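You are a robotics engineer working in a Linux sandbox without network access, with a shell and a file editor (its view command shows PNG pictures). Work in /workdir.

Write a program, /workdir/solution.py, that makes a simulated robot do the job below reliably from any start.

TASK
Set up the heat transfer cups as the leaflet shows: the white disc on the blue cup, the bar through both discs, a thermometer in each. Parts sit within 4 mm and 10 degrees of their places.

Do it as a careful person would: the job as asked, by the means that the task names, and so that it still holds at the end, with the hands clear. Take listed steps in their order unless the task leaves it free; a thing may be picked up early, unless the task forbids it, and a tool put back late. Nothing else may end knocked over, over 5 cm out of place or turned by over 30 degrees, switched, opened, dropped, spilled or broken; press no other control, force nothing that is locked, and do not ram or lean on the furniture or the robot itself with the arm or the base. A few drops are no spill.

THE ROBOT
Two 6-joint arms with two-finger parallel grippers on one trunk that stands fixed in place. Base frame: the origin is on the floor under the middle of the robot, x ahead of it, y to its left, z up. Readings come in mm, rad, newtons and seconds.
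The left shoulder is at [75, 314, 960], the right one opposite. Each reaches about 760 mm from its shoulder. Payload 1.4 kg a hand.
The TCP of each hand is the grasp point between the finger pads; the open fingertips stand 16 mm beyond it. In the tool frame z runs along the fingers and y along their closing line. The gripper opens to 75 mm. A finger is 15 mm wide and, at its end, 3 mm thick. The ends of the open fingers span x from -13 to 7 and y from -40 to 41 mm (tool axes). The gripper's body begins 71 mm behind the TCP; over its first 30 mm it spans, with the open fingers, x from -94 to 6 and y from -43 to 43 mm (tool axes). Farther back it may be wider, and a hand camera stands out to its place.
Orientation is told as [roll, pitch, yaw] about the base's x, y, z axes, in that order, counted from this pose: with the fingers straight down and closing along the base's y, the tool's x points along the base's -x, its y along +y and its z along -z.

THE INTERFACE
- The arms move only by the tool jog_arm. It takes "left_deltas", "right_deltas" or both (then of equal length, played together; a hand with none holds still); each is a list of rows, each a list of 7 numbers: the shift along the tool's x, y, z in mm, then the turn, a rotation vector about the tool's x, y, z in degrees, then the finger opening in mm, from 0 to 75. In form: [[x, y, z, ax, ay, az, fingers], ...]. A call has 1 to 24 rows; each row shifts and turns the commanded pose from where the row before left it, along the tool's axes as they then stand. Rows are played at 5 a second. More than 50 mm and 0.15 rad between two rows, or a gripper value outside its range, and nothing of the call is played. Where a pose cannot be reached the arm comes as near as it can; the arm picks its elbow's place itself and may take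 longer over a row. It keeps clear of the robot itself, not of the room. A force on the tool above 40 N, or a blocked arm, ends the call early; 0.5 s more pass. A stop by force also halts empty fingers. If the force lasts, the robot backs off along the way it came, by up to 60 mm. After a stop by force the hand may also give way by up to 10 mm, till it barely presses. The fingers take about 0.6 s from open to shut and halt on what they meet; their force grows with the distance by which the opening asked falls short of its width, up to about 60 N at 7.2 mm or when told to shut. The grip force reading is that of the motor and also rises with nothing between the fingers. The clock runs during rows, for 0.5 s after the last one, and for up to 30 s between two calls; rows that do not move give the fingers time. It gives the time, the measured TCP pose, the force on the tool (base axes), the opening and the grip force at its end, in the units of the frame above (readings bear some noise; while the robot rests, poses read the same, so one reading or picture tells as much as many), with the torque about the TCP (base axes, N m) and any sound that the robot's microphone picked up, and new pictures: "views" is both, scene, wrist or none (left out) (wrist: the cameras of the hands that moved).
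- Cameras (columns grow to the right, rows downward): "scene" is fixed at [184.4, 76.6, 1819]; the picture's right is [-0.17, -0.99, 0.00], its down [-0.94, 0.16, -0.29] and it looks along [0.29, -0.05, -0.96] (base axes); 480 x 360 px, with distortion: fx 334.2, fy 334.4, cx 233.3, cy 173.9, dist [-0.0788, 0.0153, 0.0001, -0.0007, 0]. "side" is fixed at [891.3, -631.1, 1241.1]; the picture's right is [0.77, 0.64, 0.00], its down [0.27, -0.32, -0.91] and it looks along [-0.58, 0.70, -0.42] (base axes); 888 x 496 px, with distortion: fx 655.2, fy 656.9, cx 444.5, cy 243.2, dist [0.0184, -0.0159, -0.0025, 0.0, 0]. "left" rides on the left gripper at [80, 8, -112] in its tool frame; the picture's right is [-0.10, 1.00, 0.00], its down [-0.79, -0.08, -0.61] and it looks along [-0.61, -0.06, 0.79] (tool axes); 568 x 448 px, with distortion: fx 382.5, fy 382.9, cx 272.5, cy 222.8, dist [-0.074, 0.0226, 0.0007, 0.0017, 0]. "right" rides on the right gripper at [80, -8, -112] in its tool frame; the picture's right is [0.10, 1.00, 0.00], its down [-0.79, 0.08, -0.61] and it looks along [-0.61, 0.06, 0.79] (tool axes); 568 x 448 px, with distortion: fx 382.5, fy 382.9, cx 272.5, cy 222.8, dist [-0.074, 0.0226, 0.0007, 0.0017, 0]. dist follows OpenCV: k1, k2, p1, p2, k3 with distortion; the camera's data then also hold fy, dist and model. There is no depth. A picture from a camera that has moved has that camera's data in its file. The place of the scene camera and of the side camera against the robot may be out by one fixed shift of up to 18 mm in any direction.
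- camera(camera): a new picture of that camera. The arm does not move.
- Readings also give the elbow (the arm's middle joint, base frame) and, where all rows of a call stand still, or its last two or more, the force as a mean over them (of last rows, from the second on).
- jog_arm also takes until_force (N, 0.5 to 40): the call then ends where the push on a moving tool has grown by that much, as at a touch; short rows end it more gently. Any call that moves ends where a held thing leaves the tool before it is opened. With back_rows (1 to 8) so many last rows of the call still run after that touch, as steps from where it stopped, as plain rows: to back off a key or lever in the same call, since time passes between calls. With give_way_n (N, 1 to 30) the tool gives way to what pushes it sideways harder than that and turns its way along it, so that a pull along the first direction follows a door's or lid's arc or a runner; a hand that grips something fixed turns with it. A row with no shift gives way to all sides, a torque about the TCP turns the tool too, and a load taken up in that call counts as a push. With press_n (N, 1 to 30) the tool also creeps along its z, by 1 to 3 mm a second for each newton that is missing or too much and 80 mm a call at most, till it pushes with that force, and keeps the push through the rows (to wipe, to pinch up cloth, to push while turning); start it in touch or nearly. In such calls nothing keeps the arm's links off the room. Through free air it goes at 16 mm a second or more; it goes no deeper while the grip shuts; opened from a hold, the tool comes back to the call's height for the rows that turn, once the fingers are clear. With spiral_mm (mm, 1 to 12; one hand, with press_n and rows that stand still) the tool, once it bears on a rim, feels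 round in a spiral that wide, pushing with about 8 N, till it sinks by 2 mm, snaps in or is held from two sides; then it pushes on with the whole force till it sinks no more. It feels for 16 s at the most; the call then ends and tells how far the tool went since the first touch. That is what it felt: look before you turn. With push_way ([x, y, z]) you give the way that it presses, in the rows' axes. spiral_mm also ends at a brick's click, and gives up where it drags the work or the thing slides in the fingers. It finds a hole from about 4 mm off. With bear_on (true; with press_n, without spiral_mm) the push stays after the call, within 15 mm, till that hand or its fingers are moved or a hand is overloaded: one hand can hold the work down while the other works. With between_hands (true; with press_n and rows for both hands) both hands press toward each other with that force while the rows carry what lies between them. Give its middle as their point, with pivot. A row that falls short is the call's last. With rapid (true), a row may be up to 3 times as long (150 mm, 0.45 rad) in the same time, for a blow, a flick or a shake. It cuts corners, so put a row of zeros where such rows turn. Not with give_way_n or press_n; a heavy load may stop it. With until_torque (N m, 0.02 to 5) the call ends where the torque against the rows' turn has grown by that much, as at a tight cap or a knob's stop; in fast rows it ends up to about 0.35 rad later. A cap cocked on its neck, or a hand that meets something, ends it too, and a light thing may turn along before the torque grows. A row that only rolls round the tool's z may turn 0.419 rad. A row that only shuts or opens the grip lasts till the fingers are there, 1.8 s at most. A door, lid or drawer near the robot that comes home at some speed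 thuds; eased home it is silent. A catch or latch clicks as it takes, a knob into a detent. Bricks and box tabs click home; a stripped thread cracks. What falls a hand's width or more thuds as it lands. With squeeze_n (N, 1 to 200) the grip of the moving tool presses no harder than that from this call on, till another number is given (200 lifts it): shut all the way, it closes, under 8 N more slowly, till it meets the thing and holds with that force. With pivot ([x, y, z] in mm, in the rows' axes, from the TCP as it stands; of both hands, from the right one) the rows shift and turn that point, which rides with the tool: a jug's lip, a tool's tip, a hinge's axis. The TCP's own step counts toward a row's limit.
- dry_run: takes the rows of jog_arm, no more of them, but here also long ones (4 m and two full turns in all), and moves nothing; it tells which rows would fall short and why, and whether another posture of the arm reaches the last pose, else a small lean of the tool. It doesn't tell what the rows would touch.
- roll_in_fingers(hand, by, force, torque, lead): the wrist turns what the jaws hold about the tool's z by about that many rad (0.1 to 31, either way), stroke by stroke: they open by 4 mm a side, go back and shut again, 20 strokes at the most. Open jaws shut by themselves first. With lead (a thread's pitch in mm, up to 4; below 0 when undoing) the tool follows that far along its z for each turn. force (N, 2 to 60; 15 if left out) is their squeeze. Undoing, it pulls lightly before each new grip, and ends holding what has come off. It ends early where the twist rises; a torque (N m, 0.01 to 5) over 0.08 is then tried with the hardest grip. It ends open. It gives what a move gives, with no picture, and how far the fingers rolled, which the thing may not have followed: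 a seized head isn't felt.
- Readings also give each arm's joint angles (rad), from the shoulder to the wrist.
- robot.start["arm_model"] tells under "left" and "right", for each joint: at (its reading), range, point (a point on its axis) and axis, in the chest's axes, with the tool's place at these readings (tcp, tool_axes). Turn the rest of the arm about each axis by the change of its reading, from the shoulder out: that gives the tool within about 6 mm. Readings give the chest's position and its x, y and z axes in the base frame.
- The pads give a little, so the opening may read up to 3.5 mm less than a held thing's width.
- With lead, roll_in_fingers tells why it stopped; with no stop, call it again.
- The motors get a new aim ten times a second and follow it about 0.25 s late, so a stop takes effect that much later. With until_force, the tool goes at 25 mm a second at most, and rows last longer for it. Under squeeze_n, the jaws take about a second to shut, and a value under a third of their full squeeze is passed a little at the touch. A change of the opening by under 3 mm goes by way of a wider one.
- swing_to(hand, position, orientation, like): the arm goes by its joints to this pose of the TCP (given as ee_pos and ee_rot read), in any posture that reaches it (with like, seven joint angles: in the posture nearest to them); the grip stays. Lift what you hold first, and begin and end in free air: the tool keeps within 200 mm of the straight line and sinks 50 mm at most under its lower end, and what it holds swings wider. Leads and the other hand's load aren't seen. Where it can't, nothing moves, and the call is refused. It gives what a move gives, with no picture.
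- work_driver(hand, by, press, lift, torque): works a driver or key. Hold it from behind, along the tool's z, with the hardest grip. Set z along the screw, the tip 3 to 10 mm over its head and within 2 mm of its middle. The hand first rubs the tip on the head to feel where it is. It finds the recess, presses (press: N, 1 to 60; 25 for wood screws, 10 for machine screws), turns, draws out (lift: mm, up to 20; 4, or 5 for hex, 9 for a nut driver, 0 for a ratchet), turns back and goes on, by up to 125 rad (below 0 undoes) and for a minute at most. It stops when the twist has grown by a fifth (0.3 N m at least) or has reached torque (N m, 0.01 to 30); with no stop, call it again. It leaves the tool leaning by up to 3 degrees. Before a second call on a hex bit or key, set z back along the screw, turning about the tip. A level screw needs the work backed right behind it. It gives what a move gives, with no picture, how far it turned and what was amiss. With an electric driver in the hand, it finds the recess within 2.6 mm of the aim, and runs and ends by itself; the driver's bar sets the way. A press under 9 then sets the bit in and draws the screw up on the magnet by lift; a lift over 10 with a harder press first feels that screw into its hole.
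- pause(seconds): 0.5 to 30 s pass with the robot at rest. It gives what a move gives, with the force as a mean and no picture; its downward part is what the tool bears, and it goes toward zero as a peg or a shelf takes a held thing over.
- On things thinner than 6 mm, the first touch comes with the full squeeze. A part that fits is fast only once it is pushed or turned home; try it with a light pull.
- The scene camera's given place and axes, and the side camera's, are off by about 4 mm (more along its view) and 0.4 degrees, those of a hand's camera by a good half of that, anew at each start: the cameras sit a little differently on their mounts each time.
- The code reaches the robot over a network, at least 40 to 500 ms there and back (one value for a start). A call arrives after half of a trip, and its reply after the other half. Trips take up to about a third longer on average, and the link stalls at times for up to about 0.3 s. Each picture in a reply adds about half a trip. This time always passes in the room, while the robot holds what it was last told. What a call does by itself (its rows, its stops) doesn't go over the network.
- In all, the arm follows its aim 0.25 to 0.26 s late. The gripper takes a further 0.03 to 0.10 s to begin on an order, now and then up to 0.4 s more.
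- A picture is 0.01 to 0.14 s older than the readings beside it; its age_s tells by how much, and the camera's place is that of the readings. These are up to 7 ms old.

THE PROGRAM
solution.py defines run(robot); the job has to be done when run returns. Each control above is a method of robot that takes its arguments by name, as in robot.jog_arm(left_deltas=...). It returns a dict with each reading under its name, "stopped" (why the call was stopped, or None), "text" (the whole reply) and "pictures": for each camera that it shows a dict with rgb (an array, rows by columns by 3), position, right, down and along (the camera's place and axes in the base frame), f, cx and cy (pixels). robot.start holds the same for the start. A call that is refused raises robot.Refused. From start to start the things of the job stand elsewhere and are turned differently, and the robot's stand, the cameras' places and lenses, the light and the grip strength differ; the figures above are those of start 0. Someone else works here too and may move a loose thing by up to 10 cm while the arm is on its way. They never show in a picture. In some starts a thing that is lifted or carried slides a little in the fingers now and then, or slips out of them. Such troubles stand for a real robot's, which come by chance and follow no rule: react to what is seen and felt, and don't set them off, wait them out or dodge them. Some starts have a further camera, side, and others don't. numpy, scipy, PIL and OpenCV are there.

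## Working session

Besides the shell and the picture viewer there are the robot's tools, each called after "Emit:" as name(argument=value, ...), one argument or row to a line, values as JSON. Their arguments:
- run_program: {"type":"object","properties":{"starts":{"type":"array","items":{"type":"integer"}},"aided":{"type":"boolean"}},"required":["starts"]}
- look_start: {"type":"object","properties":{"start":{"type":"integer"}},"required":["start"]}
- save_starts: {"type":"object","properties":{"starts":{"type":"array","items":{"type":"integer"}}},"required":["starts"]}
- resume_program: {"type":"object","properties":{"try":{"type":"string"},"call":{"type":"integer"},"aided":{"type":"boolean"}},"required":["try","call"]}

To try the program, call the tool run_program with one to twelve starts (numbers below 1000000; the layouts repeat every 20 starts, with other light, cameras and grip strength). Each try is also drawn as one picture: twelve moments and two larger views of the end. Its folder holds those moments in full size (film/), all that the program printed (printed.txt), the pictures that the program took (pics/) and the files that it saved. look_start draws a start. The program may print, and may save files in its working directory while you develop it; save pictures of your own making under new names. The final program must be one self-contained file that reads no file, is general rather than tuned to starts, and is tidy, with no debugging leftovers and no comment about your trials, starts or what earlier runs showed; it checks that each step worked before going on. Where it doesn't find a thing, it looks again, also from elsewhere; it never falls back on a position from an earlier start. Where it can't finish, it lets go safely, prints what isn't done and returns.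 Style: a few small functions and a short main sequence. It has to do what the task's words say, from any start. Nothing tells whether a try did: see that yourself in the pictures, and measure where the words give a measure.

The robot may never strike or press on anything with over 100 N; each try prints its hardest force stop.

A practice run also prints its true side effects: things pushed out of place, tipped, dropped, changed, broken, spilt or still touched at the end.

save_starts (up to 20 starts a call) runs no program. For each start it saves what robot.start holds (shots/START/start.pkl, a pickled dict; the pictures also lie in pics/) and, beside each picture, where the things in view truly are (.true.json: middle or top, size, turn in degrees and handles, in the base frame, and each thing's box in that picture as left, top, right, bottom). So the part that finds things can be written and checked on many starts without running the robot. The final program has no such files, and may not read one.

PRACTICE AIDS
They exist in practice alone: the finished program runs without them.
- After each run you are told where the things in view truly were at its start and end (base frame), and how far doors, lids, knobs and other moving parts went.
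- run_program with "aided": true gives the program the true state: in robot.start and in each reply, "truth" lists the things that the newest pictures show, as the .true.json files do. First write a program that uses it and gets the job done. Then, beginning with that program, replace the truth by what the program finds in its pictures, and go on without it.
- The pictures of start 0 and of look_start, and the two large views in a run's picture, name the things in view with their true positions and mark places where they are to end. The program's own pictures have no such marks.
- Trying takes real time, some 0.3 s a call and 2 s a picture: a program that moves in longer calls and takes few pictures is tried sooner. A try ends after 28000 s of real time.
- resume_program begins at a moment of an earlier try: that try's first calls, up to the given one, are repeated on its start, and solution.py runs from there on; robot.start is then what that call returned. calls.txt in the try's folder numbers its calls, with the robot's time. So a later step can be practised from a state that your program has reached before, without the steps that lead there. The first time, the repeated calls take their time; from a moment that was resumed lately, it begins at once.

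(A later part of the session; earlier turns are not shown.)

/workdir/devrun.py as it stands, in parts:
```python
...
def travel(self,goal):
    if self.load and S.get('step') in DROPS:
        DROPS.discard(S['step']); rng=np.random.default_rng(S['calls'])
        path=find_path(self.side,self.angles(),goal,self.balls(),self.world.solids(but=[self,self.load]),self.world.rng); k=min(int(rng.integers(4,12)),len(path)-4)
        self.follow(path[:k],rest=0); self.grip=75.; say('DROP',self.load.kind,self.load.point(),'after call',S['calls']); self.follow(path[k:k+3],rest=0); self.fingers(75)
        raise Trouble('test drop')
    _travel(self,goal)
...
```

Emit:
run_program(
  starts=[72,73,74,75,76,77,78,79,80,81,82,83],
  aided=true,
)

```text
start 72: the program ran to its end; ended at 1276 s after 506 calls; force stops 0; side effects: none; picture: runs/017_start72/film.png
truly, at the start (base frame, mm): weighted cup holder middle [387.0, 42.0, 752.0], turned 85.0 degrees; small sleeve middle [328.0, 318.0, 770.0], turned 38.0 degrees; small white cup middle [507.0, 111.0, 777.0], turned 47.0 degrees; small black disc middle [478.0, 297.0, 749.0], turned -65.0 degrees; small sleeve middle [597.0, 399.0, 770.0], turned 61.0 degrees; small blue cup middle [604.0, -119.0, 777.0], turned -176.0 degrees; small white disc middle [295.0, -182.0, 749.0], turned 174.0 degrees; small wrapped bar middle [505.0, -121.0, 812.0], turned -91.0 degrees; short thermometer middle [481.0, -272.0, 848.0], turned -81.0 degrees; short thermometer middle [544.0, -260.0, 848.0], turned -81.0 degrees; green and blue rung middle [245.0, -540.0, 753.0], turned -176.0 degrees; thumb nut middle [385.0, -540.0, 749.0], turned -90.0 degrees; green and blue rung middle [245.0, -615.0, 753.0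], turned -4.0 degrees; red and yellow rung middle [400.0, -615.0, 753.0], turned 3.0 degrees; red and yellow rung middle [245.0, -690.0, 753.0], turned 6.0 degrees; loupe middle [290.0, 720.0, 751.0], turned -70.0 degrees
truly, at the end (base frame, mm): weighted cup holder middle [387.0, 42.0, 752.0], turned 85.0 degrees; small sleeve middle [382.0, -14.0, 780.0], turned 81.0 degrees; small white cup middle [382.0, -13.0, 793.0], turned 1.0 degrees; small black disc middle [381.0, -13.0, 833.0], turned 86.0 degrees; small sleeve middle [391.0, 96.0, 780.0], turned 69.0 degrees; small blue cup middle [390.0, 96.0, 793.0], turned -163.0 degrees; small white disc middle [390.0, 96.0, 833.0], turned -93.0 degrees; small wrapped bar middle [386.0, 41.0, 824.0], turned -95.0 degrees; short thermometer middle [389.0, 105.0, 860.0], turned -31.0 degrees; short thermometer middle [381.0, -23.0, 860.0], turned -38.0 degrees; green and blue rung middle [245.0, -615.0, 753.0], turned -4.0 degrees; green and blue rung middle [245.0, -540.0, 753.0], turned -176.0 degrees; red and yellow rung middle [245.0, -690.0, 753.0], turned 6.0 degrees; loupe middle [290.0, 720.0, 751.0], turned -70.0 degrees; thumb nut middle [385.0, -540.0, 749.0], turned -90.0 degrees; red and yellow rung middle [400.0, -615.0, 753.0], turned 3.0 degrees
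done
real 1361 cpu 151

start 73: the program ran to its end; ended at 1513 s after 680 calls; force stops 0; side effects: none; picture: runs/017_start73/film.png
truly, at the start (base frame, mm): weighted cup holder middle [518.0, 82.0, 752.0], turned -95.0 degrees; small sleeve middle [496.0, 264.0, 770.0], turned 7.0 degrees; small white cup middle [626.0, 95.0, 777.0], turned 55.0 degrees; small black disc middle [571.0, 363.0, 749.0], turned 20.0 degrees; small sleeve middle [364.0, 314.0, 770.0], turned -179.0 degrees; small blue cup middle [390.0, -228.0, 777.0], turned 47.0 degrees; small white disc middle [365.0, 129.0, 749.0], turned 167.0 degrees; small wrapped bar middle [500.0, -126.0, 812.0], turned -99.0 degrees; short thermometer middle [503.0, -278.0, 848.0], turned -122.0 degrees; short thermometer middle [559.0, -309.0, 848.0], turned -122.0 degrees; bar stand middle [500.0, -126.0, 755.0], turned -99.0 degrees; drilled block middle [531.0, -291.0, 762.0], turned -122.0 degrees
truly, at the end (base frame, mm): weighted cup holder middle [460.0, 102.0, 752.0], turned -95.0 degrees; small sleeve middle [457.0, 47.0, 780.0], turned -156.0 degrees; small white cup middle [465.0, 157.0, 793.0], turned 56.0 degrees; small black disc middle [571.0, 363.0, 749.0], turned 20.0 degrees; small sleeve middle [464.0, 156.0, 780.0], turned -176.0 degrees; small blue cup middle [368.0, 314.0, 777.0], turned -171.0 degrees; small white disc middle [365.0, 129.0, 749.0], turned 167.0 degrees; small wrapped bar middle [500.0, -126.0, 812.0], turned -99.0 degrees; short thermometer middle [503.0, -278.0, 848.0], turned -122.0 degrees; short thermometer middle [559.0, -309.0, 848.0], turned -122.0 degrees; green and blue rung middle [295.0, -615.0, 753.0], turned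 -4.0 degrees; green and blue rung middle [295.0, -540.0, 753.0], turned -176.0 degrees; red and yellow rung middle [295.0, -690.0, 753.0], turned 6.0 degrees; loupe middle [340.0, 720.0, 751.0], turned -70.0 degrees; thumb nut middle [435.0, -540.0, 749.0], turned -90.0 degrees; red and yellow rung middle [450.0, -615.0, 753.0], turned 3.0 degrees
FAILED Trouble('the blue cup does not go in')
real 1620 cpu 179

start 74: the program ran to its end; ended at 1349 s after 332 calls; force stops 0; side effects: none; picture: runs/017_start74/film.png
truly, at the start (base frame, mm): weighted cup holder middle [392.0, 119.0, 752.0], turned 22.0 degrees; small sleeve middle [642.0, 372.0, 770.0], turned 149.0 degrees; small white cup middle [434.0, 367.0, 777.0], turned 166.0 degrees; small black disc middle [500.0, 491.0, 749.0], turned 176.0 degrees; small sleeve middle [302.0, 368.0, 770.0], turned 171.0 degrees; small blue cup middle [396.0, -202.0, 777.0], turned 102.0 degrees; small white disc middle [323.0, -56.0, 749.0], turned 29.0 degrees; small wrapped bar middle [518.0, -68.0, 812.0], turned -107.0 degrees; short thermometer middle [485.0, -236.0, 848.0], turned -120.0 degrees; short thermometer middle [542.0, -265.0, 848.0], turned -120.0 degrees; green and blue rung middle [245.0, -490.0, 753.0], turned -176.0 degrees; thumb nut middle [385.0, -490.0, 749.0], turned -90.0 degrees; green and blue rung middle [245.0, -565.0, 753.0], turned -4.0 degrees; red and yellow rung middle [400.0, -565.0, 753.0], turned 3.0 degrees; red and yellow rung middle [245.0, -640.0, 753.0], turned 6.0 degrees; drilled block middle [513.0, -248.0, 762.0], turned -120.0 degrees
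truly, at the end (base frame, mm): weighted cup holder middle [392.0, 118.0, 752.0], turned 22.0 degrees; small sleeve middle [443.0, 138.0, 780.0], turned 134.0 degrees; small white cup middle [434.0, 367.0, 777.0], turned 166.0 degrees; small black disc middle [500.0, 491.0, 749.0], turned 176.0 degrees; small sleeve middle [340.0, 99.0, 780.0], turned 115.0 degrees; small blue cup middle [365.0, 17.0, 775.0], turned 138.0 degrees; small white disc middle [323.0, -56.0, 749.0], turned 29.0 degrees; small wrapped bar middle [518.0, -68.0, 812.0], turned -107.0 degrees; short thermometer middle [485.0, -236.0, 848.0], turned -120.0 degrees; short thermometer middle [542.0, -265.0, 848.0], turned -120.0 degrees; green and blue rung middle [245.0, -565.0, 753.0], turned -4.0 degrees; red and yellow rung middle [245.0, -640.0, 753.0], turned 6.0 degrees; green and blue rung middle [245.0, -490.0, 753.0], turned -176.0 degrees; loupe middle [290.0, 770.0, 751.0], turned -70.0 degrees; red and yellow rung middle [400.0, -565.0, 753.0], turned 3.0 degrees; thumb nut middle [385.0, -490.0, 749.0], turned -90.0 degrees
FAILED Trouble('the blue cup is nowhere to be seen')
real 1431 cpu 383

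start 75: the program ran to its end; ended at 2719 s after 1030 calls; force stops 0; side effects: none; picture: runs/017_start75/film.png
truly, at the start (base frame, mm): weighted cup holder middle [515.0, 154.0, 752.0], turned 124.0 degrees; small sleeve middle [271.0, 221.0, 770.0], turned 28.0 degrees; small white cup middle [465.0, 410.0, 777.0], turned -82.0 degrees; small black disc middle [608.0, 458.0, 749.0], turned -167.0 degrees; small sleeve middle [282.0, 440.0, 770.0], turned -129.0 degrees; small blue cup middle [356.0, -345.0, 777.0], turned -163.0 degrees; small white disc middle [326.0, -246.0, 749.0], turned 113.0 degrees; small wrapped bar middle [485.0, -108.0, 812.0], turned -95.0 degrees; short thermometer middle [546.0, -230.0, 848.0], turned -124.0 degrees; short thermometer middle [600.0, -264.0, 848.0], turned -124.0 degrees; green and blue rung middle [245.0, -490.0, 753.0], turned -176.0 degrees; thumb nut middle [385.0, -490.0, 749.0], turned -90.0 degrees; green and blue rung middle [245.0, -565.0, 753.0], turned -4.0 degrees; red and yellow rung middle [400.0, -565.0, 753.0], turned 3.0 degrees; red and yellow rung middle [245.0, -640.0, 753.0], turned 6.0 degrees; red and yellow rung middle [400.0, -640.0, 753.0], turned 174.0 degrees
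truly, at the end (base frame, mm): weighted cup holder middle [515.0, 154.0, 752.0], turned 124.0 degrees; small sleeve middle [544.0, 108.0, 780.0], turned 124.0 degrees; small white cup middle [544.0, 109.0, 793.0], turned 148.0 degrees; small black disc middle [544.0, 109.0, 833.0], turned 126.0 degrees; small sleeve middle [483.0, 199.0, 780.0], turned -83.0 degrees; small blue cup middle [483.0, 199.0, 793.0], turned -39.0 degrees; small white disc middle [483.0, 199.0, 833.0], turned -54.0 degrees; small wrapped bar middle [514.0, 154.0, 824.0], turned -57.0 degrees; short thermometer middle [476.0, 208.0, 860.0], turned -73.0 degrees; short thermometer middle [549.0, 101.0, 860.0], turned -152.0 degrees; green and blue rung middle [245.0, -565.0, 753.0], turned -4.0 degrees; red and yellow rung middle [245.0, -640.0, 753.0], turned 6.0 degrees; green and blue rung middle [245.0, -490.0, 753.0], turned -176.0 degrees; loupe middle [290.0, 770.0, 751.0], turned -70.0 degrees; red and yellow rung middle [400.0, -565.0, 753.0], turned 3.0 degrees; thumb nut middle [385.0, -490.0, 749.0], turned -90.0 degrees
done
real 2854 cpu 353

start 76: the program ran to its end; ended at 1238 s after 505 calls; force stops 0; side effects: none; picture: runs/017_start76/film.png
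truly, at the start (base frame, mm): weighted cup holder middle [333.0, -21.0, 752.0], turned -176.0 degrees; small sleeve middle [386.0, -167.0, 770.0], turned 172.0 degrees; small white cup middle [484.0, 138.0, 777.0], turned 131.0 degrees; small black disc middle [611.0, 263.0, 749.0], turned 90.0 degrees; small sleeve middle [451.0, 245.0, 770.0], turned -90.0 degrees; small blue cup middle [337.0, -270.0, 777.0], turned -135.0 degrees; small white disc middle [555.0, -60.0, 749.0], turned 141.0 degrees; small wrapped bar middle [529.0, -267.0, 812.0], turned -98.0 degrees; short thermometer middle [518.0, -441.0, 848.0], turned -103.0 degrees; short thermometer middle [581.0, -453.0, 848.0], turned -103.0 degrees; loupe middle [340.0, 520.0, 751.0], turned -70.0 degrees; stopwatch middle [454.0, 524.0, 748.0], turned -105.0 degrees; green and blue rung middle [295.0, -740.0, 753.0], turned -176.0 degrees; drilled block middle [549.0, -445.0, 762.0], turned -103.0 degrees; thumb nut middle [435.0, -740.0, 749.0], turned -90.0 degrees; green and blue rung middle [295.0, -815.0, 753.0], turned -4.0 degrees
truly, at the end (base frame, mm): weighted cup holder middle [333.0, -21.0, 752.0], turned -176.0 degrees; small sleeve middle [278.0, -26.0, 780.0], turned -139.0 degrees; small white cup middle [388.0, -19.0, 793.0], turned 85.0 degrees; small black disc middle [388.0, -19.0, 833.0], turned -176.0 degrees; small sleeve middle [388.0, -18.0, 780.0], turned 168.0 degrees; small blue cup middle [278.0, -26.0, 793.0], turned -145.0 degrees; small white disc middle [277.0, -26.0, 833.0], turned 0.0 degrees; small wrapped bar middle [333.0, -23.0, 824.0], turned 4.0 degrees; short thermometer middle [399.0, -18.0, 860.0], turned -135.0 degrees; short thermometer middle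 [267.0, -27.0, 860.0], turned -33.0 degrees; green and blue rung middle [295.0, -740.0, 753.0], turned -176.0 degrees; loupe middle [340.0, 520.0, 751.0], turned -70.0 degrees; green and blue rung middle [295.0, -815.0, 753.0], turned -4.0 degrees
done
real 1351 cpu 162

start 77: the program ran to its end; ended at 1117 s after 417 calls; force stops 0; side effects: none; picture: runs/017_start77/film.png
truly, at the start (base frame, mm): weighted cup holder middle [350.0, 44.0, 752.0], turned -15.0 degrees; small sleeve middle [407.0, 327.0, 770.0], turned 64.0 degrees; small white cup middle [514.0, 356.0, 777.0], turned 0.0 degrees; small black disc middle [486.0, 541.0, 749.0], turned 143.0 degrees; small sleeve middle [447.0, 440.0, 770.0], turned 11.0 degrees; small blue cup middle [557.0, 239.0, 777.0], turned -29.0 degrees; small white disc middle [623.0, -83.0, 749.0], turned -131.0 degrees; small wrapped bar middle [548.0, 57.0, 812.0], turned -78.0 degrees; short thermometer middle [592.0, -213.0, 848.0], turned -75.0 degrees; short thermometer middle [653.0, -195.0, 848.0], turned -75.0 degrees; bar stand middle [548.0, 57.0, 755.0], turned -78.0 degrees; drilled block middle [621.0, -203.0, 762.0], turned -75.0 degrees
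truly, at the end (base frame, mm): weighted cup holder middle [350.0, 44.0, 752.0], turned -15.0 degrees; small sleeve middle [296.0, 59.0, 780.0], turned 20.0 degrees; small white cup middle [296.0, 59.0, 793.0], turned -46.0 degrees; small black disc middle [296.0, 58.0, 833.0], turned -16.0 degrees; small sleeve middle [402.0, 30.0, 780.0], turned 44.0 degrees; small blue cup middle [402.0, 29.0, 793.0], turned -69.0 degrees; small white disc middle [402.0, 29.0, 833.0], turned 164.0 degrees; small wrapped bar middle [349.0, 43.0, 824.0], turned -16.0 degrees; short thermometer middle [410.0, 25.0, 860.0], turned -45.0 degrees; short thermometer middle [564.0, -82.0, 760.0], turned 45.0 degrees; green and blue rung middle [245.0, -565.0, 753.0], turned -4.0 degrees; red and yellow rung middle [245.0, -640.0, 753.0], turned 6.0 degrees; green and blue rung middle [245.0, -490.0, 753.0], turned -176.0 degrees; loupe middle [290.0, 770.0, 751.0], turned -70.0 degrees; thumb nut middle [385.0, -490.0, 749.0], turned -90.0 degrees; red and yellow rung middle [400.0, -565.0, 753.0], turned 3.0 degrees
FAILED Trouble('the thermometer is out of reach')
real 1104 cpu 146

start 78: the program ran to its end; ended at 721 s after 278 calls; force stops 0; side effects: none; picture: runs/017_start78/film.png
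truly, at the start (base frame, mm): weighted cup holder middle [372.0, 40.0, 752.0], turned -109.0 degrees; small sleeve middle [534.0, 194.0, 770.0], turned -177.0 degrees; small white cup middle [375.0, 219.0, 777.0], turned -141.0 degrees; small black disc middle [539.0, 445.0, 749.0], turned -106.0 degrees; small sleeve middle [244.0, 250.0, 770.0], turned 71.0 degrees; small blue cup middle [354.0, -152.0, 777.0], turned 95.0 degrees; small white disc middle [520.0, 33.0, 749.0], turned 178.0 degrees; small wrapped bar middle [548.0, -147.0, 812.0], turned -81.0 degrees; short thermometer middle [505.0, -302.0, 848.0], turned -113.0 degrees; short thermometer middle [565.0, -325.0, 848.0], turned -113.0 degrees; green and blue rung middle [245.0, -590.0, 753.0], turned -176.0 degrees; thumb nut middle [385.0, -590.0, 749.0], turned -90.0 degrees; green and blue rung middle [245.0, -665.0, 753.0], turned -4.0 degrees; red and yellow rung middle [400.0, -665.0, 753.0], turned 3.0 degrees; drilled block middle [535.0, -311.0, 762.0], turned -113.0 degrees; red and yellow rung middle [245.0, -740.0, 753.0], turned 6.0 degrees
truly, at the end (base frame, mm): weighted cup holder middle [372.0, 40.0, 752.0], turned -109.0 degrees; small sleeve middle [389.0, 92.0, 780.0], turned 155.0 degrees; small white cup middle [389.0, 92.0, 793.0], turned -171.0 degrees; small black disc middle [388.0, 92.0, 833.0], turned -109.0 degrees; small sleeve middle [354.0, -13.0, 780.0], turned -19.0 degrees; small blue cup middle [354.0, -14.0, 793.0], turned 139.0 degrees; small white disc middle [354.0, -13.0, 833.0], turned 71.0 degrees; small wrapped bar middle [873.0, 313.0, 751.0], turned 101.0 degrees; short thermometer middle [505.0, -302.0, 848.0], turned -113.0 degrees; short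 thermometer middle [565.0, -325.0, 848.0], turned -113.0 degrees; green and blue rung middle [245.0, -590.0, 753.0], turned -176.0 degrees; green and blue rung middle [245.0, -665.0, 753.0], turned -4.0 degrees; loupe middle [290.0, 670.0, 751.0], turned -70.0 degrees; red and yellow rung middle [245.0, -740.0, 753.0], turned 6.0 degrees; thumb nut middle [385.0, -590.0, 749.0], turned -90.0 degrees; stopwatch middle [404.0, 674.0, 748.0], turned -105.0 degrees
FAILED Trouble('the bar is out of reach')
real 664 cpu 93

start 79: the program ran to its end; ended at 1043 s after 389 calls; force stops 0; side effects: none; picture: runs/017_start79/film.png
truly, at the start (base frame, mm): weighted cup holder middle [421.0, -4.0, 752.0], turned 20.0 degrees; small sleeve middle [443.0, 441.0, 770.0], turned 44.0 degrees; small white cup middle [635.0, 252.0, 777.0], turned 69.0 degrees; small black disc middle [545.0, 331.0, 749.0], turned 124.0 degrees; small sleeve middle [530.0, 180.0, 770.0], turned 47.0 degrees; small blue cup middle [603.0, -55.0, 777.0], turned 0.0 degrees; small white disc middle [318.0, -208.0, 749.0], turned 153.0 degrees; small wrapped bar middle [483.0, -183.0, 812.0], turned -55.0 degrees; short thermometer middle [549.0, -329.0, 848.0], turned -120.0 degrees; short thermometer middle [606.0, -358.0, 848.0], turned -120.0 degrees; green and blue rung middle [345.0, -590.0, 753.0], turned -176.0 degrees; green and blue rung middle [345.0, -665.0, 753.0], turned -4.0 degrees; loupe middle [390.0, 670.0, 751.0], turned -70.0 degrees; thumb nut middle [485.0, -590.0, 749.0], turned -90.0 degrees; red and yellow rung middle [345.0, -740.0, 753.0], turned 6.0 degrees; red and yellow rung middle [500.0, -665.0, 753.0], turned 3.0 degrees
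truly, at the end (base frame, mm): weighted cup holder middle [421.0, -4.0, 752.0], turned 20.0 degrees; small sleeve middle [473.0, 14.0, 780.0], turned -5.0 degrees; small white cup middle [370.0, -24.0, 793.0], turned 28.0 degrees; small black disc middle [371.0, -24.0, 833.0], turned 19.0 degrees; small sleeve middle [369.0, -23.0, 780.0], turned 5.0 degrees; small blue cup middle [473.0, 14.0, 793.0], turned -2.0 degrees; small white disc middle [474.0, 13.0, 833.0], turned -158.0 degrees; small wrapped bar middle [423.0, -5.0, 824.0], turned 20.0 degrees; short thermometer middle [533.0, -265.0, 745.0], turned 105.0 degrees; short thermometer middle [606.0, -358.0, 848.0], turned -120.0 degrees; green and blue rung middle [345.0, -590.0, 753.0], turned -176.0 degrees; green and blue rung middle [345.0, -665.0, 753.0], turned -4.0 degrees; loupe middle [390.0, 670.0, 751.0], turned -70.0 degrees; red and yellow rung middle [345.0, -740.0, 753.0], turned 6.0 degrees
FAILED Trouble('the thermometer is out of reach')
real 1010 cpu 133

start 80: the program ran to its end; ended at 1102 s after 414 calls; force stops 0; side effects: none; picture: runs/017_start80/film.png
truly, at the start (base frame, mm): weighted cup holder middle [501.0, 102.0, 752.0], turned -46.0 degrees; small sleeve middle [351.0, 14.0, 770.0], turned -15.0 degrees; small white cup middle [586.0, 284.0, 777.0], turned 159.0 degrees; small black disc middle [508.0, 376.0, 749.0], turned -45.0 degrees; small sleeve middle [418.0, 307.0, 770.0], turned -140.0 degrees; small blue cup middle [625.0, -106.0, 777.0], turned -58.0 degrees; small white disc middle [462.0, -34.0, 749.0], turned -31.0 degrees; small wrapped bar middle [680.0, -5.0, 812.0], turned -37.0 degrees; short thermometer middle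 [739.0, -136.0, 848.0], turned -61.0 degrees; short thermometer middle [794.0, -103.0, 848.0], turned -61.0 degrees
truly, at the end (base frame, mm): weighted cup holder middle [501.0, 102.0, 752.0], turned -46.0 degrees; small sleeve middle [538.0, 63.0, 780.0], turned -42.0 degrees; small white cup middle [461.0, 142.0, 793.0], turned 136.0 degrees; small black disc middle [461.0, 143.0, 833.0], turned -44.0 degrees; small sleeve middle [461.0, 142.0, 780.0], turned -159.0 degrees; small blue cup middle [538.0, 63.0, 793.0], turned -23.0 degrees; small white disc middle [537.0, 63.0, 833.0], turned 133.0 degrees; small wrapped bar middle [500.0, 103.0, 824.0], turned -46.0 degrees; short thermometer middle [544.0, 56.0, 860.0], turned -37.0 degrees; short thermometer middle [793.0, -103.0, 848.0], turned -61.0 degrees; drilled block middle [763.0, -119.0, 762.0], turned -61.0 degrees; bar stand middle [675.0, -8.0, 755.0], turned -37.0 degrees; stopwatch middle [22.0, 550.0, 748.0], turned -60.0 degrees; thumb nut middle [901.0, -357.0, 749.0], turned -45.0 degrees; red and yellow rung middle [965.0, -400.0, 753.0], turned 48.0 degrees; green and blue rung middle [802.0, -456.0, 753.0], turned -131.0 degrees
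  r = _umath_linalg.det(a, signature=signature)
FAILED LinAlgError('SVD did not converge')
real 1077 cpu 118

start 81: the program ran to its end; ended at 2203 s after 810 calls; force stops 0; side effects: none; picture: runs/017_start81/film.png
truly, at the start (base frame, mm): weighted cup holder middle [501.0, 122.0, 752.0], turned -40.0 degrees; small sleeve middle [311.0, 111.0, 770.0], turned -179.0 degrees; small white cup middle [392.0, 301.0, 777.0], turned -88.0 degrees; small black disc middle [233.0, 233.0, 749.0], turned 115.0 degrees; small sleeve middle [390.0, 471.0, 770.0], turned -122.0 degrees; small blue cup middle [394.0, -79.0, 777.0], turned 102.0 degrees; small white disc middle [742.0, -260.0, 749.0], turned 29.0 degrees; small wrapped bar middle [697.0, 39.0, 812.0], turned -45.0 degrees; short thermometer middle [646.0, -100.0, 848.0], turned -75.0 degrees; short thermometer middle [707.0, -81.0, 848.0], turned -75.0 degrees
truly, at the end (base frame, mm): weighted cup holder middle [541.0, 188.0, 752.0], turned -39.0 degrees; small sleeve middle [585.0, 154.0, 780.0], turned 10.0 degrees; small white cup middle [392.0, 301.0, 777.0], turned -88.0 degrees; small black disc middle [233.0, 233.0, 749.0], turned 115.0 degrees; small sleeve middle [498.0, 223.0, 780.0], turned -132.0 degrees; small blue cup middle [464.0, 80.0, 777.0], turned 139.0 degrees; small white disc middle [742.0, -260.0, 749.0], turned 29.0 degrees; small wrapped bar middle [697.0, 39.0, 812.0], turned -45.0 degrees; short thermometer middle [646.0, -100.0, 848.0], turned -75.0 degrees; short thermometer middle [707.0, -81.0, 848.0], turned -75.0 degrees; stopwatch middle [22.0, 550.0, 748.0], turned -60.0 degrees
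FAILED Trouble('the blue cup does not go in')
real 2240 cpu 258

start 82: the program ran to its end; ended at 2001 s after 848 calls; force stops 0; side effects: none; picture: runs/017_start82/film.png
truly, at the start (base frame, mm): weighted cup holder middle [537.0, 86.0, 752.0], turned 33.0 degrees; small sleeve middle [319.0, 239.0, 770.0], turned -89.0 degrees; small white cup middle [474.0, 272.0, 777.0], turned -155.0 degrees; small black disc middle [565.0, 308.0, 749.0], turned 145.0 degrees; small sleeve middle [388.0, 465.0, 770.0], turned -148.0 degrees; small blue cup middle [596.0, -362.0, 777.0], turned -160.0 degrees; small white disc middle [447.0, -345.0, 749.0], turned 89.0 degrees; small wrapped bar middle [564.0, -111.0, 812.0], turned -110.0 degrees; short thermometer middle [473.0, -250.0, 848.0], turned -100.0 degrees; short thermometer middle [537.0, -258.0, 848.0], turned -100.0 degrees; green and blue rung middle [295.0, -540.0, 753.0], turned -176.0 degrees; green and blue rung middle [295.0, -615.0, 753.0], turned -4.0 degrees; thumb nut middle [435.0, -540.0, 749.0], turned -90.0 degrees; red and yellow rung middle [450.0, -615.0, 753.0], turned 3.0 degrees; red and yellow rung middle [295.0, -690.0, 753.0], turned 6.0 degrees; drilled block middle [504.0, -252.0, 762.0], turned -100.0 degrees
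truly, at the end (base frame, mm): weighted cup holder middle [537.0, 85.0, 752.0], turned 34.0 degrees; small sleeve middle [492.0, 54.0, 780.0], turned -169.0 degrees; small white cup middle [493.0, 54.0, 793.0], turned 109.0 degrees; small black disc middle [489.0, 249.0, 750.0], turned 120.0 degrees; small sleeve middle [583.0, 115.0, 780.0], turned -162.0 degrees; small blue cup middle [585.0, 115.0, 793.0], turned -118.0 degrees; small white disc middle [585.0, 116.0, 833.0], turned -147.0 degrees; small wrapped bar middle [564.0, -111.0, 812.0], turned -110.0 degrees; short thermometer middle [473.0, -250.0, 848.0], turned -100.0 degrees; short thermometer middle [537.0, -258.0, 848.0], turned -100.0 degrees; green and blue rung middle [295.0, -615.0, 753.0], turned -4.0 degrees; green and blue rung middle [295.0, -540.0, 753.0], turned -176.0 degrees; red and yellow rung middle [295.0, -690.0, 753.0], turned 6.0 degrees; loupe middle [340.0, 720.0, 751.0], turned -70.0 degrees; thumb nut middle [435.0, -540.0, 749.0], turned -90.0 degrees
FAILED Trouble('the black disc does not go in')
real 2190 cpu 253

start 83: the program ran to its end; ended at 1361 s after 411 calls; force stops 0; side effects: none; picture: runs/017_start83/film.png
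truly, at the start (base frame, mm): weighted cup holder middle [428.0, -7.0, 752.0], turned 145.0 degrees; small sleeve middle [430.0, 213.0, 770.0], turned -70.0 degrees; small white cup middle [529.0, 163.0, 777.0], turned 91.0 degrees; small black disc middle [617.0, -14.0, 749.0], turned 68.0 degrees; small sleeve middle [505.0, 326.0, 770.0], turned 34.0 degrees; small blue cup middle [437.0, -170.0, 777.0], turned 67.0 degrees; small white disc middle [663.0, -373.0, 749.0], turned -152.0 degrees; small wrapped bar middle [537.0, -223.0, 812.0], turned -102.0 degrees; short thermometer middle [399.0, -377.0, 848.0], turned -74.0 degrees; short thermometer middle [459.0, -357.0, 848.0], turned -74.0 degrees; loupe middle [340.0, 620.0, 751.0], turned -70.0 degrees; green and blue rung middle [295.0, -640.0, 753.0], turned -176.0 degrees; drilled block middle [427.0, -366.0, 762.0], turned -74.0 degrees; stopwatch middle [454.0, 624.0, 748.0], turned -105.0 degrees; green and blue rung middle [295.0, -715.0, 753.0], turned -4.0 degrees; thumb nut middle [435.0, -640.0, 749.0], turned -90.0 degrees
truly, at the end (base frame, mm): weighted cup holder middle [428.0, -7.0, 752.0], turned 145.0 degrees; small sleeve middle [472.0, -38.0, 780.0], turned -107.0 degrees; small white cup middle [471.0, -38.0, 793.0], turned 52.0 degrees; small black disc middle [472.0, -38.0, 833.0], turned 146.0 degrees; small sleeve middle [382.0, 23.0, 780.0], turned -7.0 degrees; small blue cup middle [382.0, 23.0, 793.0], turned 107.0 degrees; small white disc middle [382.0, 23.0, 833.0], turned -33.0 degrees; small wrapped bar middle [561.0, -40.0, 761.0], turned 26.0 degrees; short thermometer middle [399.0, -377.0, 848.0], turned -74.0 degrees; short thermometer middle [459.0, -357.0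, 848.0], turned -74.0 degrees; green and blue rung middle [295.0, -640.0, 753.0], turned -176.0 degrees; loupe middle [340.0, 620.0, 751.0], turned -70.0 degrees; green and blue rung middle [295.0, -715.0, 753.0], turned -4.0 degrees; red and yellow rung middle [295.0, -790.0, 753.0], turned 6.0 degrees; stopwatch middle [454.0, 624.0, 748.0], turned -105.0 degrees; thumb nut middle [435.0, -640.0, 749.0], turned -90.0 degrees
FAILED Trouble('the bar is out of reach')
real 1504 cpu 402
```

```bash
cd /workdir; for s in 72 73 74 75 76 77 78 79 80 81 82 83; do echo "## $s"; grep -E 'DROP|TROUBLE|seek|Error|PLAN|STEP' runs/017_start$s/log.txt | awk '/DROP/{p=1} p' | sed 's/ @.*//; s/after call//' | cut -c1-150 | head -${N:-9}; done
```

```text
## 72
DROP sleeve [608.5 299.6 880.5]  32
TROUBLE c34 test drop
  seek sleeve 66 [591.3 303.9] az -33 tilt 0; 8 [691.2 292.6] az -90 tilt 90; 2 [601.  304.9] az 13 tilt 90;
PLAN sleeve [592.  303.7 739.9] yaw 0 left pitch 28 cost 0.3 direct
=== STEP 1  75 t 199 real 158
PLAN sleeve [316.4 321.1 740. ] yaw -0 left pitch 16 cost 0.1 direct
=== STEP 2  109 t 272 real 224
PLAN blue cup [ 592.4 -116.   740. ] yaw -0 right pitch 24 cost 0.5 direct
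=== STEP 3  155 t 377 real 338
## 73
DROP sleeve [590.5 283.2 894.9]  106
TROUBLE c108 test drop
  seek sleeve 28 [720.3 324.5] az 174 tilt 0; -3 [737.9 295.8] az -78 tilt 90; -5 [711.8 282.6] az -46 tilt 90;
PLAN sleeve [718.9 323.9 739.9] yaw -0 left pitch 48 cost 1.3 direct
=== STEP 2  146 t 438 real 347
PLAN white cup [635.4  92.1 740.2] yaw 0 left pitch 36 cost 0.5 direct
=== STEP 3  188 t 539 real 455
PLAN blue cup [ 393.7 -232.2  740.1] yaw 0 right pitch 24 cost 0.1 direct
TROUBLE c317 the blue cup does not go in
## 74
DROP blue cup [397.1 -57.2 837.6]  101
TROUBLE c103 test drop
  seek blue cup 6 [370.2  17.5] az -87 tilt 90; -1 [367.5  18.6] az 103 tilt 90; -5 [370.1  18.2] az 92 tilt 90;
  seek blue cup 10 [367.9  18.1] az 103 tilt 90; 9 [367.1  20.8] az -78 tilt 90; 8 [364.9  31.4] az -78 tilt 90;
  seek blue cup 7 [585.4 -47.8] az 73 tilt 90; 4 [585.8 -46.3] az -107 tilt 90; 2 [585.7 -46.6] az -107 tilt 90;
  seek blue cup 1 [366.9  32.3] az -83 tilt 90; -2 [350.1   4.2] az 20 tilt 90; -5 [332.3  -0.8] az 17 tilt 90;
  seek blue cup -8 [453.6 235.8] az 21 tilt 90; -11 [533.2 250. ] az -88 tilt 90; -13 [410.4 219. ] az -158 tilt 90;
  seek blue cup -6 [ 449.2 -245.2] az 105 tilt 90; -6 [ 415.9 -217.8] az 60 tilt 90; -9 [ 530.2 -168.1] az -31 tilt 90;
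  seek blue cup 6 [367.9  18.2] az -78 tilt 90; -1 [368.6  15.6] az 103 tilt 90; -2 [368.5  15.5] az 102 tilt 90;
## 75
DROP white cup [507.  361.9 810.8]  191
TROUBLE c193 test drop
  seek white cup 43 [571.3 307.4] az 141 tilt 90; 17 [556.1 319. ] az -39 tilt 90; 14 [551.4 323. ] az -38 tilt 90;
  seek white cup 60 [572.1 306.8] az 142 tilt 90; 35 [571.5 307. ] az -38 tilt 90;
PLAN white cup [601.8 283.4 764.1] yaw 142 left pitch 40 cost 1.5 direct
  seek white cup 76 [625.7 158.9] az -180 tilt 0; 13 [634.9  90.4] az 71 tilt 90; 4 [709.8 127. ] az 156 tilt 90;
PLAN white cup [625.6 158.9 740. ] yaw 0 left pitch 32 cost 0.4 direct
=== STEP 4  368 t 913 real 913
PLAN white disc [ 321.  -247.5  740. ] yaw 113 left pitch 48 cost 5.2 direct
## 76
DROP black disc [608.3 204.4 834.7]  190
TROUBLE c192 test drop
PLAN black disc [606.2 206.6 740. ] yaw 97 left pitch 44 cost 3.0 direct
=== STEP 5  234 t 541 real 472
PLAN white disc [560. -55. 740.] yaw 141 right pitch 16 cost 3.5 direct
=== STEP 6  286 t 678 real 615
PLAN bar [ 539.6 -265.2  747.9] yaw 82 right pitch 14 cost 0.6 direct
=== STEP 7  346 t 824 real 789
PLAN thermometer [ 528.9 -436.7  748. ] yaw 0 right pitch 32 cost 0.3 direct
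## 77
DROP black disc [537.7 456.4 881.8]  221
TROUBLE c223 test drop
PLAN black disc [543.3 458.4 740. ] yaw 132 left pitch 28 cost 0.7 direct
=== STEP 6  268 t 678 real 626
PLAN bar [547.3  58.4 747.9] yaw -78 left pitch 27 cost 0.7 direct
=== STEP 7  321 t 814 real 773
PLAN thermometer [ 588.8 -212.   748.2] yaw -0 right pitch 36 cost 0.5 direct
=== STEP 8  378 t 968 real 951
PLAN thermometer [ 650.1 -197.3  748.1] yaw -0 right pitch 48 cost 1.3 direct
## 78
DROP bar [512.6  61.3 936.7]  254
TROUBLE c256 test drop
  seek bar 30 [386.7  73.1] az -108 tilt 87; 23 [373.7  32.5] az 73 tilt 87; 14 [370.   19.8] az 72 tilt 87;
TROUBLE c269 the bar is out of reach
TROUBLE c271 the bar is out of reach
TROUBLE c273 the bar is out of reach
TROUBLE c275 the bar is out of reach
## 79
DROP thermometer [ 628.9 -143.9  934. ]  368
TROUBLE c370 test drop
  seek thermometer 26 [451.4 -25.9] az 21 tilt 89; 15 [472.7 -17.8] az -158 tilt 89; 1 [442.3 -27.2] az -156 tilt 89;
TROUBLE c380 the thermometer is out of reach
TROUBLE c382 the thermometer is out of reach
TROUBLE c384 the thermometer is out of reach
TROUBLE c386 the thermometer is out of reach
## 80
## 81
DROP sleeve [351.9  38.3 846.5]  83
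TROUBLE c85 test drop
  seek sleeve 8 [ 359.5 -150.4] az -42 tilt 90; 5 [351.3 -46.7] az 53 tilt 90; 4 [393.9 -76.4] az -77 tilt 0;
  seek sleeve 8 [ 223.2 -116.4] az 129 tilt 90; -3 [ 266.4 -163.1] az -42 tilt 90; -7 [ 234.4 -129.6] az -141 tilt 90;
  seek sleeve 27 [480.5   6.4] az 128 tilt 90; 3 [448.6  38.9] az 44 tilt 90; 3 [445.3  35.4] az -134 tilt 90;
  seek sleeve 21 [479.8   6.3] az 128 tilt 90; 20 [479.9   6.3] az -52 tilt 90;
PLAN sleeve [499.2 -16.7 769.6] yaw 129 right pitch 60 cost 0.7 direct
=== STEP 1  138 t 490 real 386
PLAN sleeve [378.8 470.3 739.9] yaw -0 left pitch 16 cost 0.0 direct
## 82
DROP sleeve [333.5 189.5 838.3]  67
TROUBLE c69 test drop
  seek sleeve 74 [329.  195.4] az 12 tilt 0; 3 [376.4 129.9] az 32 tilt 90; 2 [388.8 138. ] az 34 tilt 90;
PLAN sleeve [328.9 195.  740. ] yaw 0 left pitch 16 cost 0.0 direct
=== STEP 2  109 t 270 real 225
PLAN blue cup [ 591.8 -355.9  740. ] yaw 0 right pitch 56 cost 2.0 direct
TROUBLE c127 the right arm stopped: stopped in row 15 (right hand): the held thing left the tool; the commanded pose is now the measured one
  seek blue cup 27 [ 780.  -360.7] az 159 tilt 0; 5 [ 771.8 -360.1] az 4 tilt 90; 4 [ 762.4 -361.4] az 3 tilt 90;
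PLAN blue cup [ 778.7 -360.8  739.9] yaw 0 right pitch 64 cost 6.5 direct
## 83
DROP black disc [632.9 -33.2 900.3]  188
TROUBLE c190 test drop
PLAN black disc [641.4 -29.3 740. ] yaw 84 right pitch 40 cost 1.7 direct
=== STEP 5  235 t 538 real 508
PLAN white disc [ 657.7 -359.7  740. ] yaw -151 right pitch 32 cost 0.6 direct
=== STEP 6  282 t 647 real 624
PLAN bar [ 531.7 -214.2  747.8] yaw 79 right pitch 14 cost 0.6 direct
DROP bar [ 569.7 -122.4  974.5]  299
TROUBLE c301 test drop
```

```bash
cd /workdir && grep -n -A62 "PLAN blue cup" runs/017_start73/log.txt | cut -c1-200 | head -75; tail -32 runs/017_start80/log.txt | cut -c1-200
```

```text
128:PLAN blue cup [ 393.7 -232.2  740.1] yaw 0 right pitch 24 cost 0.1 direct
129-pic 52 c195 t565 right [0.80 s2] blc 0.86/203
130-  grip c199 opening 48.0 force 31.5 point [-2.5 -1.3 10.3]
131-pic 53 c201 t578 right [0.73 s2] blo 0.86/91 | [0.67 s0] blc 0.71/232
132-pic 54 c204 t590 right [0.73 s7] hol 0.72/134,sle 0.75/101,whc 0.90/101 | NO[0.31 s3] sle 0.41/62 | [0.66 s0] blc 0.71/220 | NO[0.55 s0] whi 0.99/19
133-pic  slot white disc 354 0.70/0.54
134-pic 55 c208 t597 right [0.68 s6] hol 0.71/176,sle 0.78/81,sle 0.58/131,whc 0.91/62 | [0.64 s0] blc 0.68/220 | [0.75 s1] whi 0.90/75 | [0.75 s0] whi 0.90/75
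135-   trim [1.5 1.1 0.6]
136-pic  slot white disc 156 0.42/0.38
137-pic 56 c211 t604 right [0.69 s5] hol 0.72/165,sle 0.80/89,sle 0.58/128,whc 0.94/67 | [0.67 s0] blc 0.71/220 | [0.69 s0] whi 0.90/50 | [0.61 s1] whi 0.79/51
138-   trim [0.6]
139-  hover c211 xyz [ 1.8  1.9 59.6] rot [ 0.1 -0.6  0. ] sd 0.47 point [-3.  -0.1  9.8]
140-    lower 56.6 xyz [ 2.   1.8 59.4] rot [ 0.1 -0.6  0. ] F [-2.1 -2.1 -0.3]
141-    lower 53.6 xyz [ 2.1  1.8 59.3] rot [ 0.1 -0.6  0. ] F [-0.9 -0.6  1.2]
142-    lower 50.6 xyz [ 1.1  0.9 55.2] rot [ 0.1 -0.  -0. ] F [-2.6 -1.9  0.1]
143-    lower 47.6 xyz [ 2.2  0.4 55.3] rot [ 0.  -0.2 -0. ] F [-1.6 -1.6  2. ]
144-    lower 44.6 xyz [ 4.3  1.4 54.7] rot [ 0.1 -0.4 -0.1] F [-2.2 -1.6  2.6]
145-    lower 51.7 xyz [ 4.3  1.8 55. ] rot [ 0.  -0.6 -0.2] F [-1.4 -0.9  1.6]
146-    lower 48.7 xyz [ 6.3  3.1 55. ] rot [ 0.1 -1.  -0.1] F [-4.4 -2.9  0.8]
147-    lower 45.7 xyz [ 6.6  3.2 55. ] rot [ 0.1 -1.  -0.1] F [-1.5 -1.1  2.6]
148-pic  slot white disc 6 0.42/0.39
149-pic 57 c224 t633 right [0.68 s6] hol 0.71/165,sle 0.79/90,sle 0.56/128,whc 0.94/68 | [0.65 s0] blc 0.70/220 | [0.61 s0] whi 0.79/50
150-pic 58 c227 t646 left [0.78 s8] hol 0.85/193,sle 0.75/84,sle 0.69/78,whc 0.93/91 | [0.56 s17] blc 0.76/73 | NO[0.54 s1] whi 1.00/18
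151-   trim [1.6 1.3 1.5 1.1 0.6]
152-pic 59 c232 t655 left [0.76 s7] hol 0.82/209,sle 0.75/85,sle 0.68/76,whc 0.91/90 | [0.60 s7] blc 0.75/73 | NO[0.54 s1] whi 0.99/18
153-pic  slot white disc 0 0.35/0.29
154-pic 60 c233 t657 right [0.66 s23] hol 0.71/164,sle 0.81/90,sle 0.58/127,whc 0.92/68 | [0.61 s4] blc 0.67/220 | [0.60 s0] whi 0.80/46 | [0.60 s0] whi 0.80/46
155-   trim [1.]
156-  hover c233 xyz [ 0.7  1.  59.9] rot [ 0.1 -0.8  0. ] sd 0.28 point [-2.7 -0.2  8.9]
157-    lower 56.9 xyz [ 1.1  1.1 59.8] rot [ 0.1 -0.9  0. ] F [0.3 0.1 1. ]
158-    lower 53.9 xyz [-0.2 -0.1 56.8] rot [ 0.  -0.4 -0. ] F [-3.  -2.5 -0.2]
159-    lower 50.9 xyz [ 0.  -0.1 56.7] rot [ 0.  -0.4 -0. ] F [-1.8 -0.8  0.6]
160-    lower 47.9 xyz [-0.2 -0.1 56.4] rot [ 0.  -0.3  0. ] F [-2.1 -2.6  0.8]
161-    lower 44.9 xyz [-0.4 -0.  56.3] rot [ 0.1 -0.3  0.1] F [-2.8 -2.8  2.4]
162-    lower 53.3 xyz [-0.5  0.7 56.9] rot [ 0.  -0.4  0.1] F [-2.9 -3.4  1.1]
163-    lower 50.3 xyz [-0.3  0.4 56.7] rot [ 0.  -0.4  0.1] F [-3.9 -2.3  1.2]
164-    lower 47.3 xyz [-0.1  0.3 56.6] rot [ 0.  -0.4  0.1] F [-2.3 -2.1  1.9]
165-    lower 44.3 xyz [-0.1  0.2 56.4] rot [ 0.  -0.3  0.1] F [-4.3 -2.9  2.5]
166-pic  slot white disc 342 0.17/0.16
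167-pic 61 c247 t678 right [0.67 s10] hol 0.73/153,sle 0.78/97,sle 0.49/108,whc 0.92/77 | [0.64 s1] blc 0.68/220 | [0.63 s0] whi 0.94/30
168-   trim [2.2 1.8 1.4 4.1 1.3 1.5]
169-pic 62 c254 t691 left [0.78 s12] hol 0.85/198,sle 0.77/84,sle 0.72/75,whc 0.93/90 | [0.60 s7] blc 0.76/73 | NO[0.57 s0] whi 1.00/20
170-pic  slot white disc 210 0.83/0.50
171-pic 63 c255 t693 right [0.66 s11] hol 0.71/177,sle 0.71/80,sle 0.59/123,whc 0.91/57 | [0.61 s3] blc 0.66/220 | [0.54 s0] whi 0.63/89 | [0.78 s0] whi 0.92/84
172-   trim [5.3 2.  1.9 0.6]
173-pic 64 c259 t701 left [0.78 s7] hol 0.85/198,sle 0.75/85,sle 0.69/76,whc 0.93/90 | [0.61 s5] blc 0.76/73 | NO[0.57 s0] whi 1.00/20
174-pic  slot white disc 150 0.40/0.36
175-pic 65 c260 t702 right [0.69 s6] hol 0.71/164,sle 0.79/90,sle 0.58/128,whc 0.93/68 | [0.62 s3] blc 0.67/220 | [0.69 s0] whi 0.90/51 | [0.62 s0] whi 0.80/53
176-   trim [0.7]
177-  hover c260 xyz [ 2.   1.2 59.6] rot [-0.3 -1.  -0. ] sd 0.24 point [-2.6 -0.2  8.9]
178-    lower 56.6 xyz [ 1.2 -0.1 58.3] rot [-0.3 -0.6 -0. ] F [ 0.1 -0.2  1.2]
179-    lower 53.6 xyz [ 0.7 -0.6 56.7] rot [-0.2 -0.5  0. ] F [-1.6 -1.6  2.4]
180-    lower 50.6 xyz [ 0.4 -0.3 56.5] rot [-0.3 -0.5  0.1] F [-3.3 -2.4  1.4]
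181-    lower 47.6 xyz [ 0.4 -0.1 56.1] rot [-0.3 -0.5  0.1] F [-1.8 -1.9  3.7]
182-    lower 44.6 xyz [ 0.5 -0.4 55.9] rot [-0.3 -0.4  0.1] F [-2.  -2.3  4.2]
183-    lower 52.9 xyz [ 0.7 -0.7 56.4] rot [-0.3 -0.4 -0. ] F [-3.9 -2.4  1.9]
184-    lower 49.9 xyz [ 0.7 -0.7 56.3] rot [-0.3 -0.4  0.1] F [-1.4 -0.7  2.6]
185-    lower 46.9 xyz [ 0.5 -0.5 56.1] rot [-0.3 -0.4  0.1] F [-2.3 -2.5  1.8]
186-    lower 43.9 xyz [ 0.7 -0.3 56. ] rot [-0.3 -0.4  0.1] F [-0.3 -1.4  5.3]
187-pic  slot white disc 0 0.41/0.32
188-pic 66 c274 t722 right [0.69 s9] hol 0.71/163,sle 0.82/91,sle 0.57/125,whc 0.94/69 | [0.65 s2] blc 0.70/220 | [0.61 s0] whi 0.79/50 | [0.61 s0] whi 0.79/50
189-   trim [1.7 1.8 0.6]
190-pic 67 c277 t728 left [0.75 s13] hol 0.82/213,sle 0.74/85,sle 0.68/76,whc 0.92/90 | [0.58 s10] blc 0.74/73 | NO[0.57 s1] whi 1.00/20
--
329:PLAN blue cup [390.4 -71.2 740. ] yaw 35 left pitch 16 cost 0.0 direct
330-pic 99 c445 t1062 left [0.66 s4] blc 0.73/201
331-  grip c452 opening 48.0 force 26.1 point [-1.8 -1.8 11.5]
332-pic 100 c454 t1080 left [0.78 s6] sta 0.93/153,bar 0.75/132 | [0.59 s1] blc 0.63/221
333-pic 101 c456 t1088 left [0.60 s6] hol 0.79/63,sle 0.57/113 | [0.62 s1] blc 0.66/218
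334-pic 102 c460 t1095 left [0.67 s5] hol 0.74/88,sle 0.61/127,whc 0.96/48 | NO[0.19 s0] sle 0.42/12 | [0.61 s0] blc 0.65/218
335-   trim [1.2 0.4]
336-pic 103 c462 t1099 left [0.66 s5] hol 0.76/85,sle 0.60/127,whc 0.96/44 | [0.59 s0] blc 0.63/218
337-   trim [0.3]
338-  hover c462 xyz [ 2.3 -1.3 60.4] rot [-1.   0.7  0. ] sd 0.44 point [-1.7 -0.2 10.3]
339-    lower 57.4 xyz [-0.   0.2 56.9] rot [-0.4  0.1 -0. ] F [-2.   1.5 -0.3]
=== STEP 8 after call 400 t 1059 real 1045
pic 90 c406 t1082 right [0.70 s3] sta 0.97/42 | [0.74 s5] blo 0.89/78,the 0.76/118
PLAN thermometer [797.1 -99.5 748.2] yaw -1 right pitch 88 cost 19.3 direct
pic 91 c409 t1091 right [0.60 s5] the 0.70/119
pic 92 c411 t1095 right [0.59 s2] the 0.68/117
Traceback (most recent call last):
  File "/workdir/devrun.py", line 86, in run
    S['step']=i; fit_part(bench,*steps[i])
                 ~~~~~~~~^^^^^^^^^^^^^^^^^
  File "/workdir/core.py", line 1840, in fit_part
    pick_up(bench, arm, part, grip)
    ~~~~~~~^^^^^^^^^^^^^^^^^^^^^^^^
  File "/workdir/core.py", line 1598, in pick_up
    home_in(arm, part.pose() @ grip, 1.8)
    ~~~~~~~^^^^^^^^^^^^^^^^^^^^^^^^^^^^^^
  File "/workdir/core.py", line 1544, in home_in
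    arm.glide(goal, step=5, rest=2)
    ~~~~~~~~~^^^^^^^^^^^^^^^^^^^^^^
  File "/workdir/core.py", line 1079, in glide
    count = 2 + int(max(np.linalg.norm(offset[:3, 3]), 250 * np.linalg.norm(rotvec(offset))) / step)
                                                                            ~~~~~~^^^^^^^^
  File "/workdir/core.py", line 27, in rotvec
    return Rotation.from_matrix(matrix[..., :3, :3]).as_rotvec()
           ~~~~~~~~~~~~~~~~~~~~^^^^^^^^^^^^^^^^^^^^^
  File "scipy/spatial/transform/_rotation.pyx", line 1159, in scipy.spatial.transform._rotation.Rotation.from_matrix
numpy.linalg.LinAlgError: SVD did not converge
```

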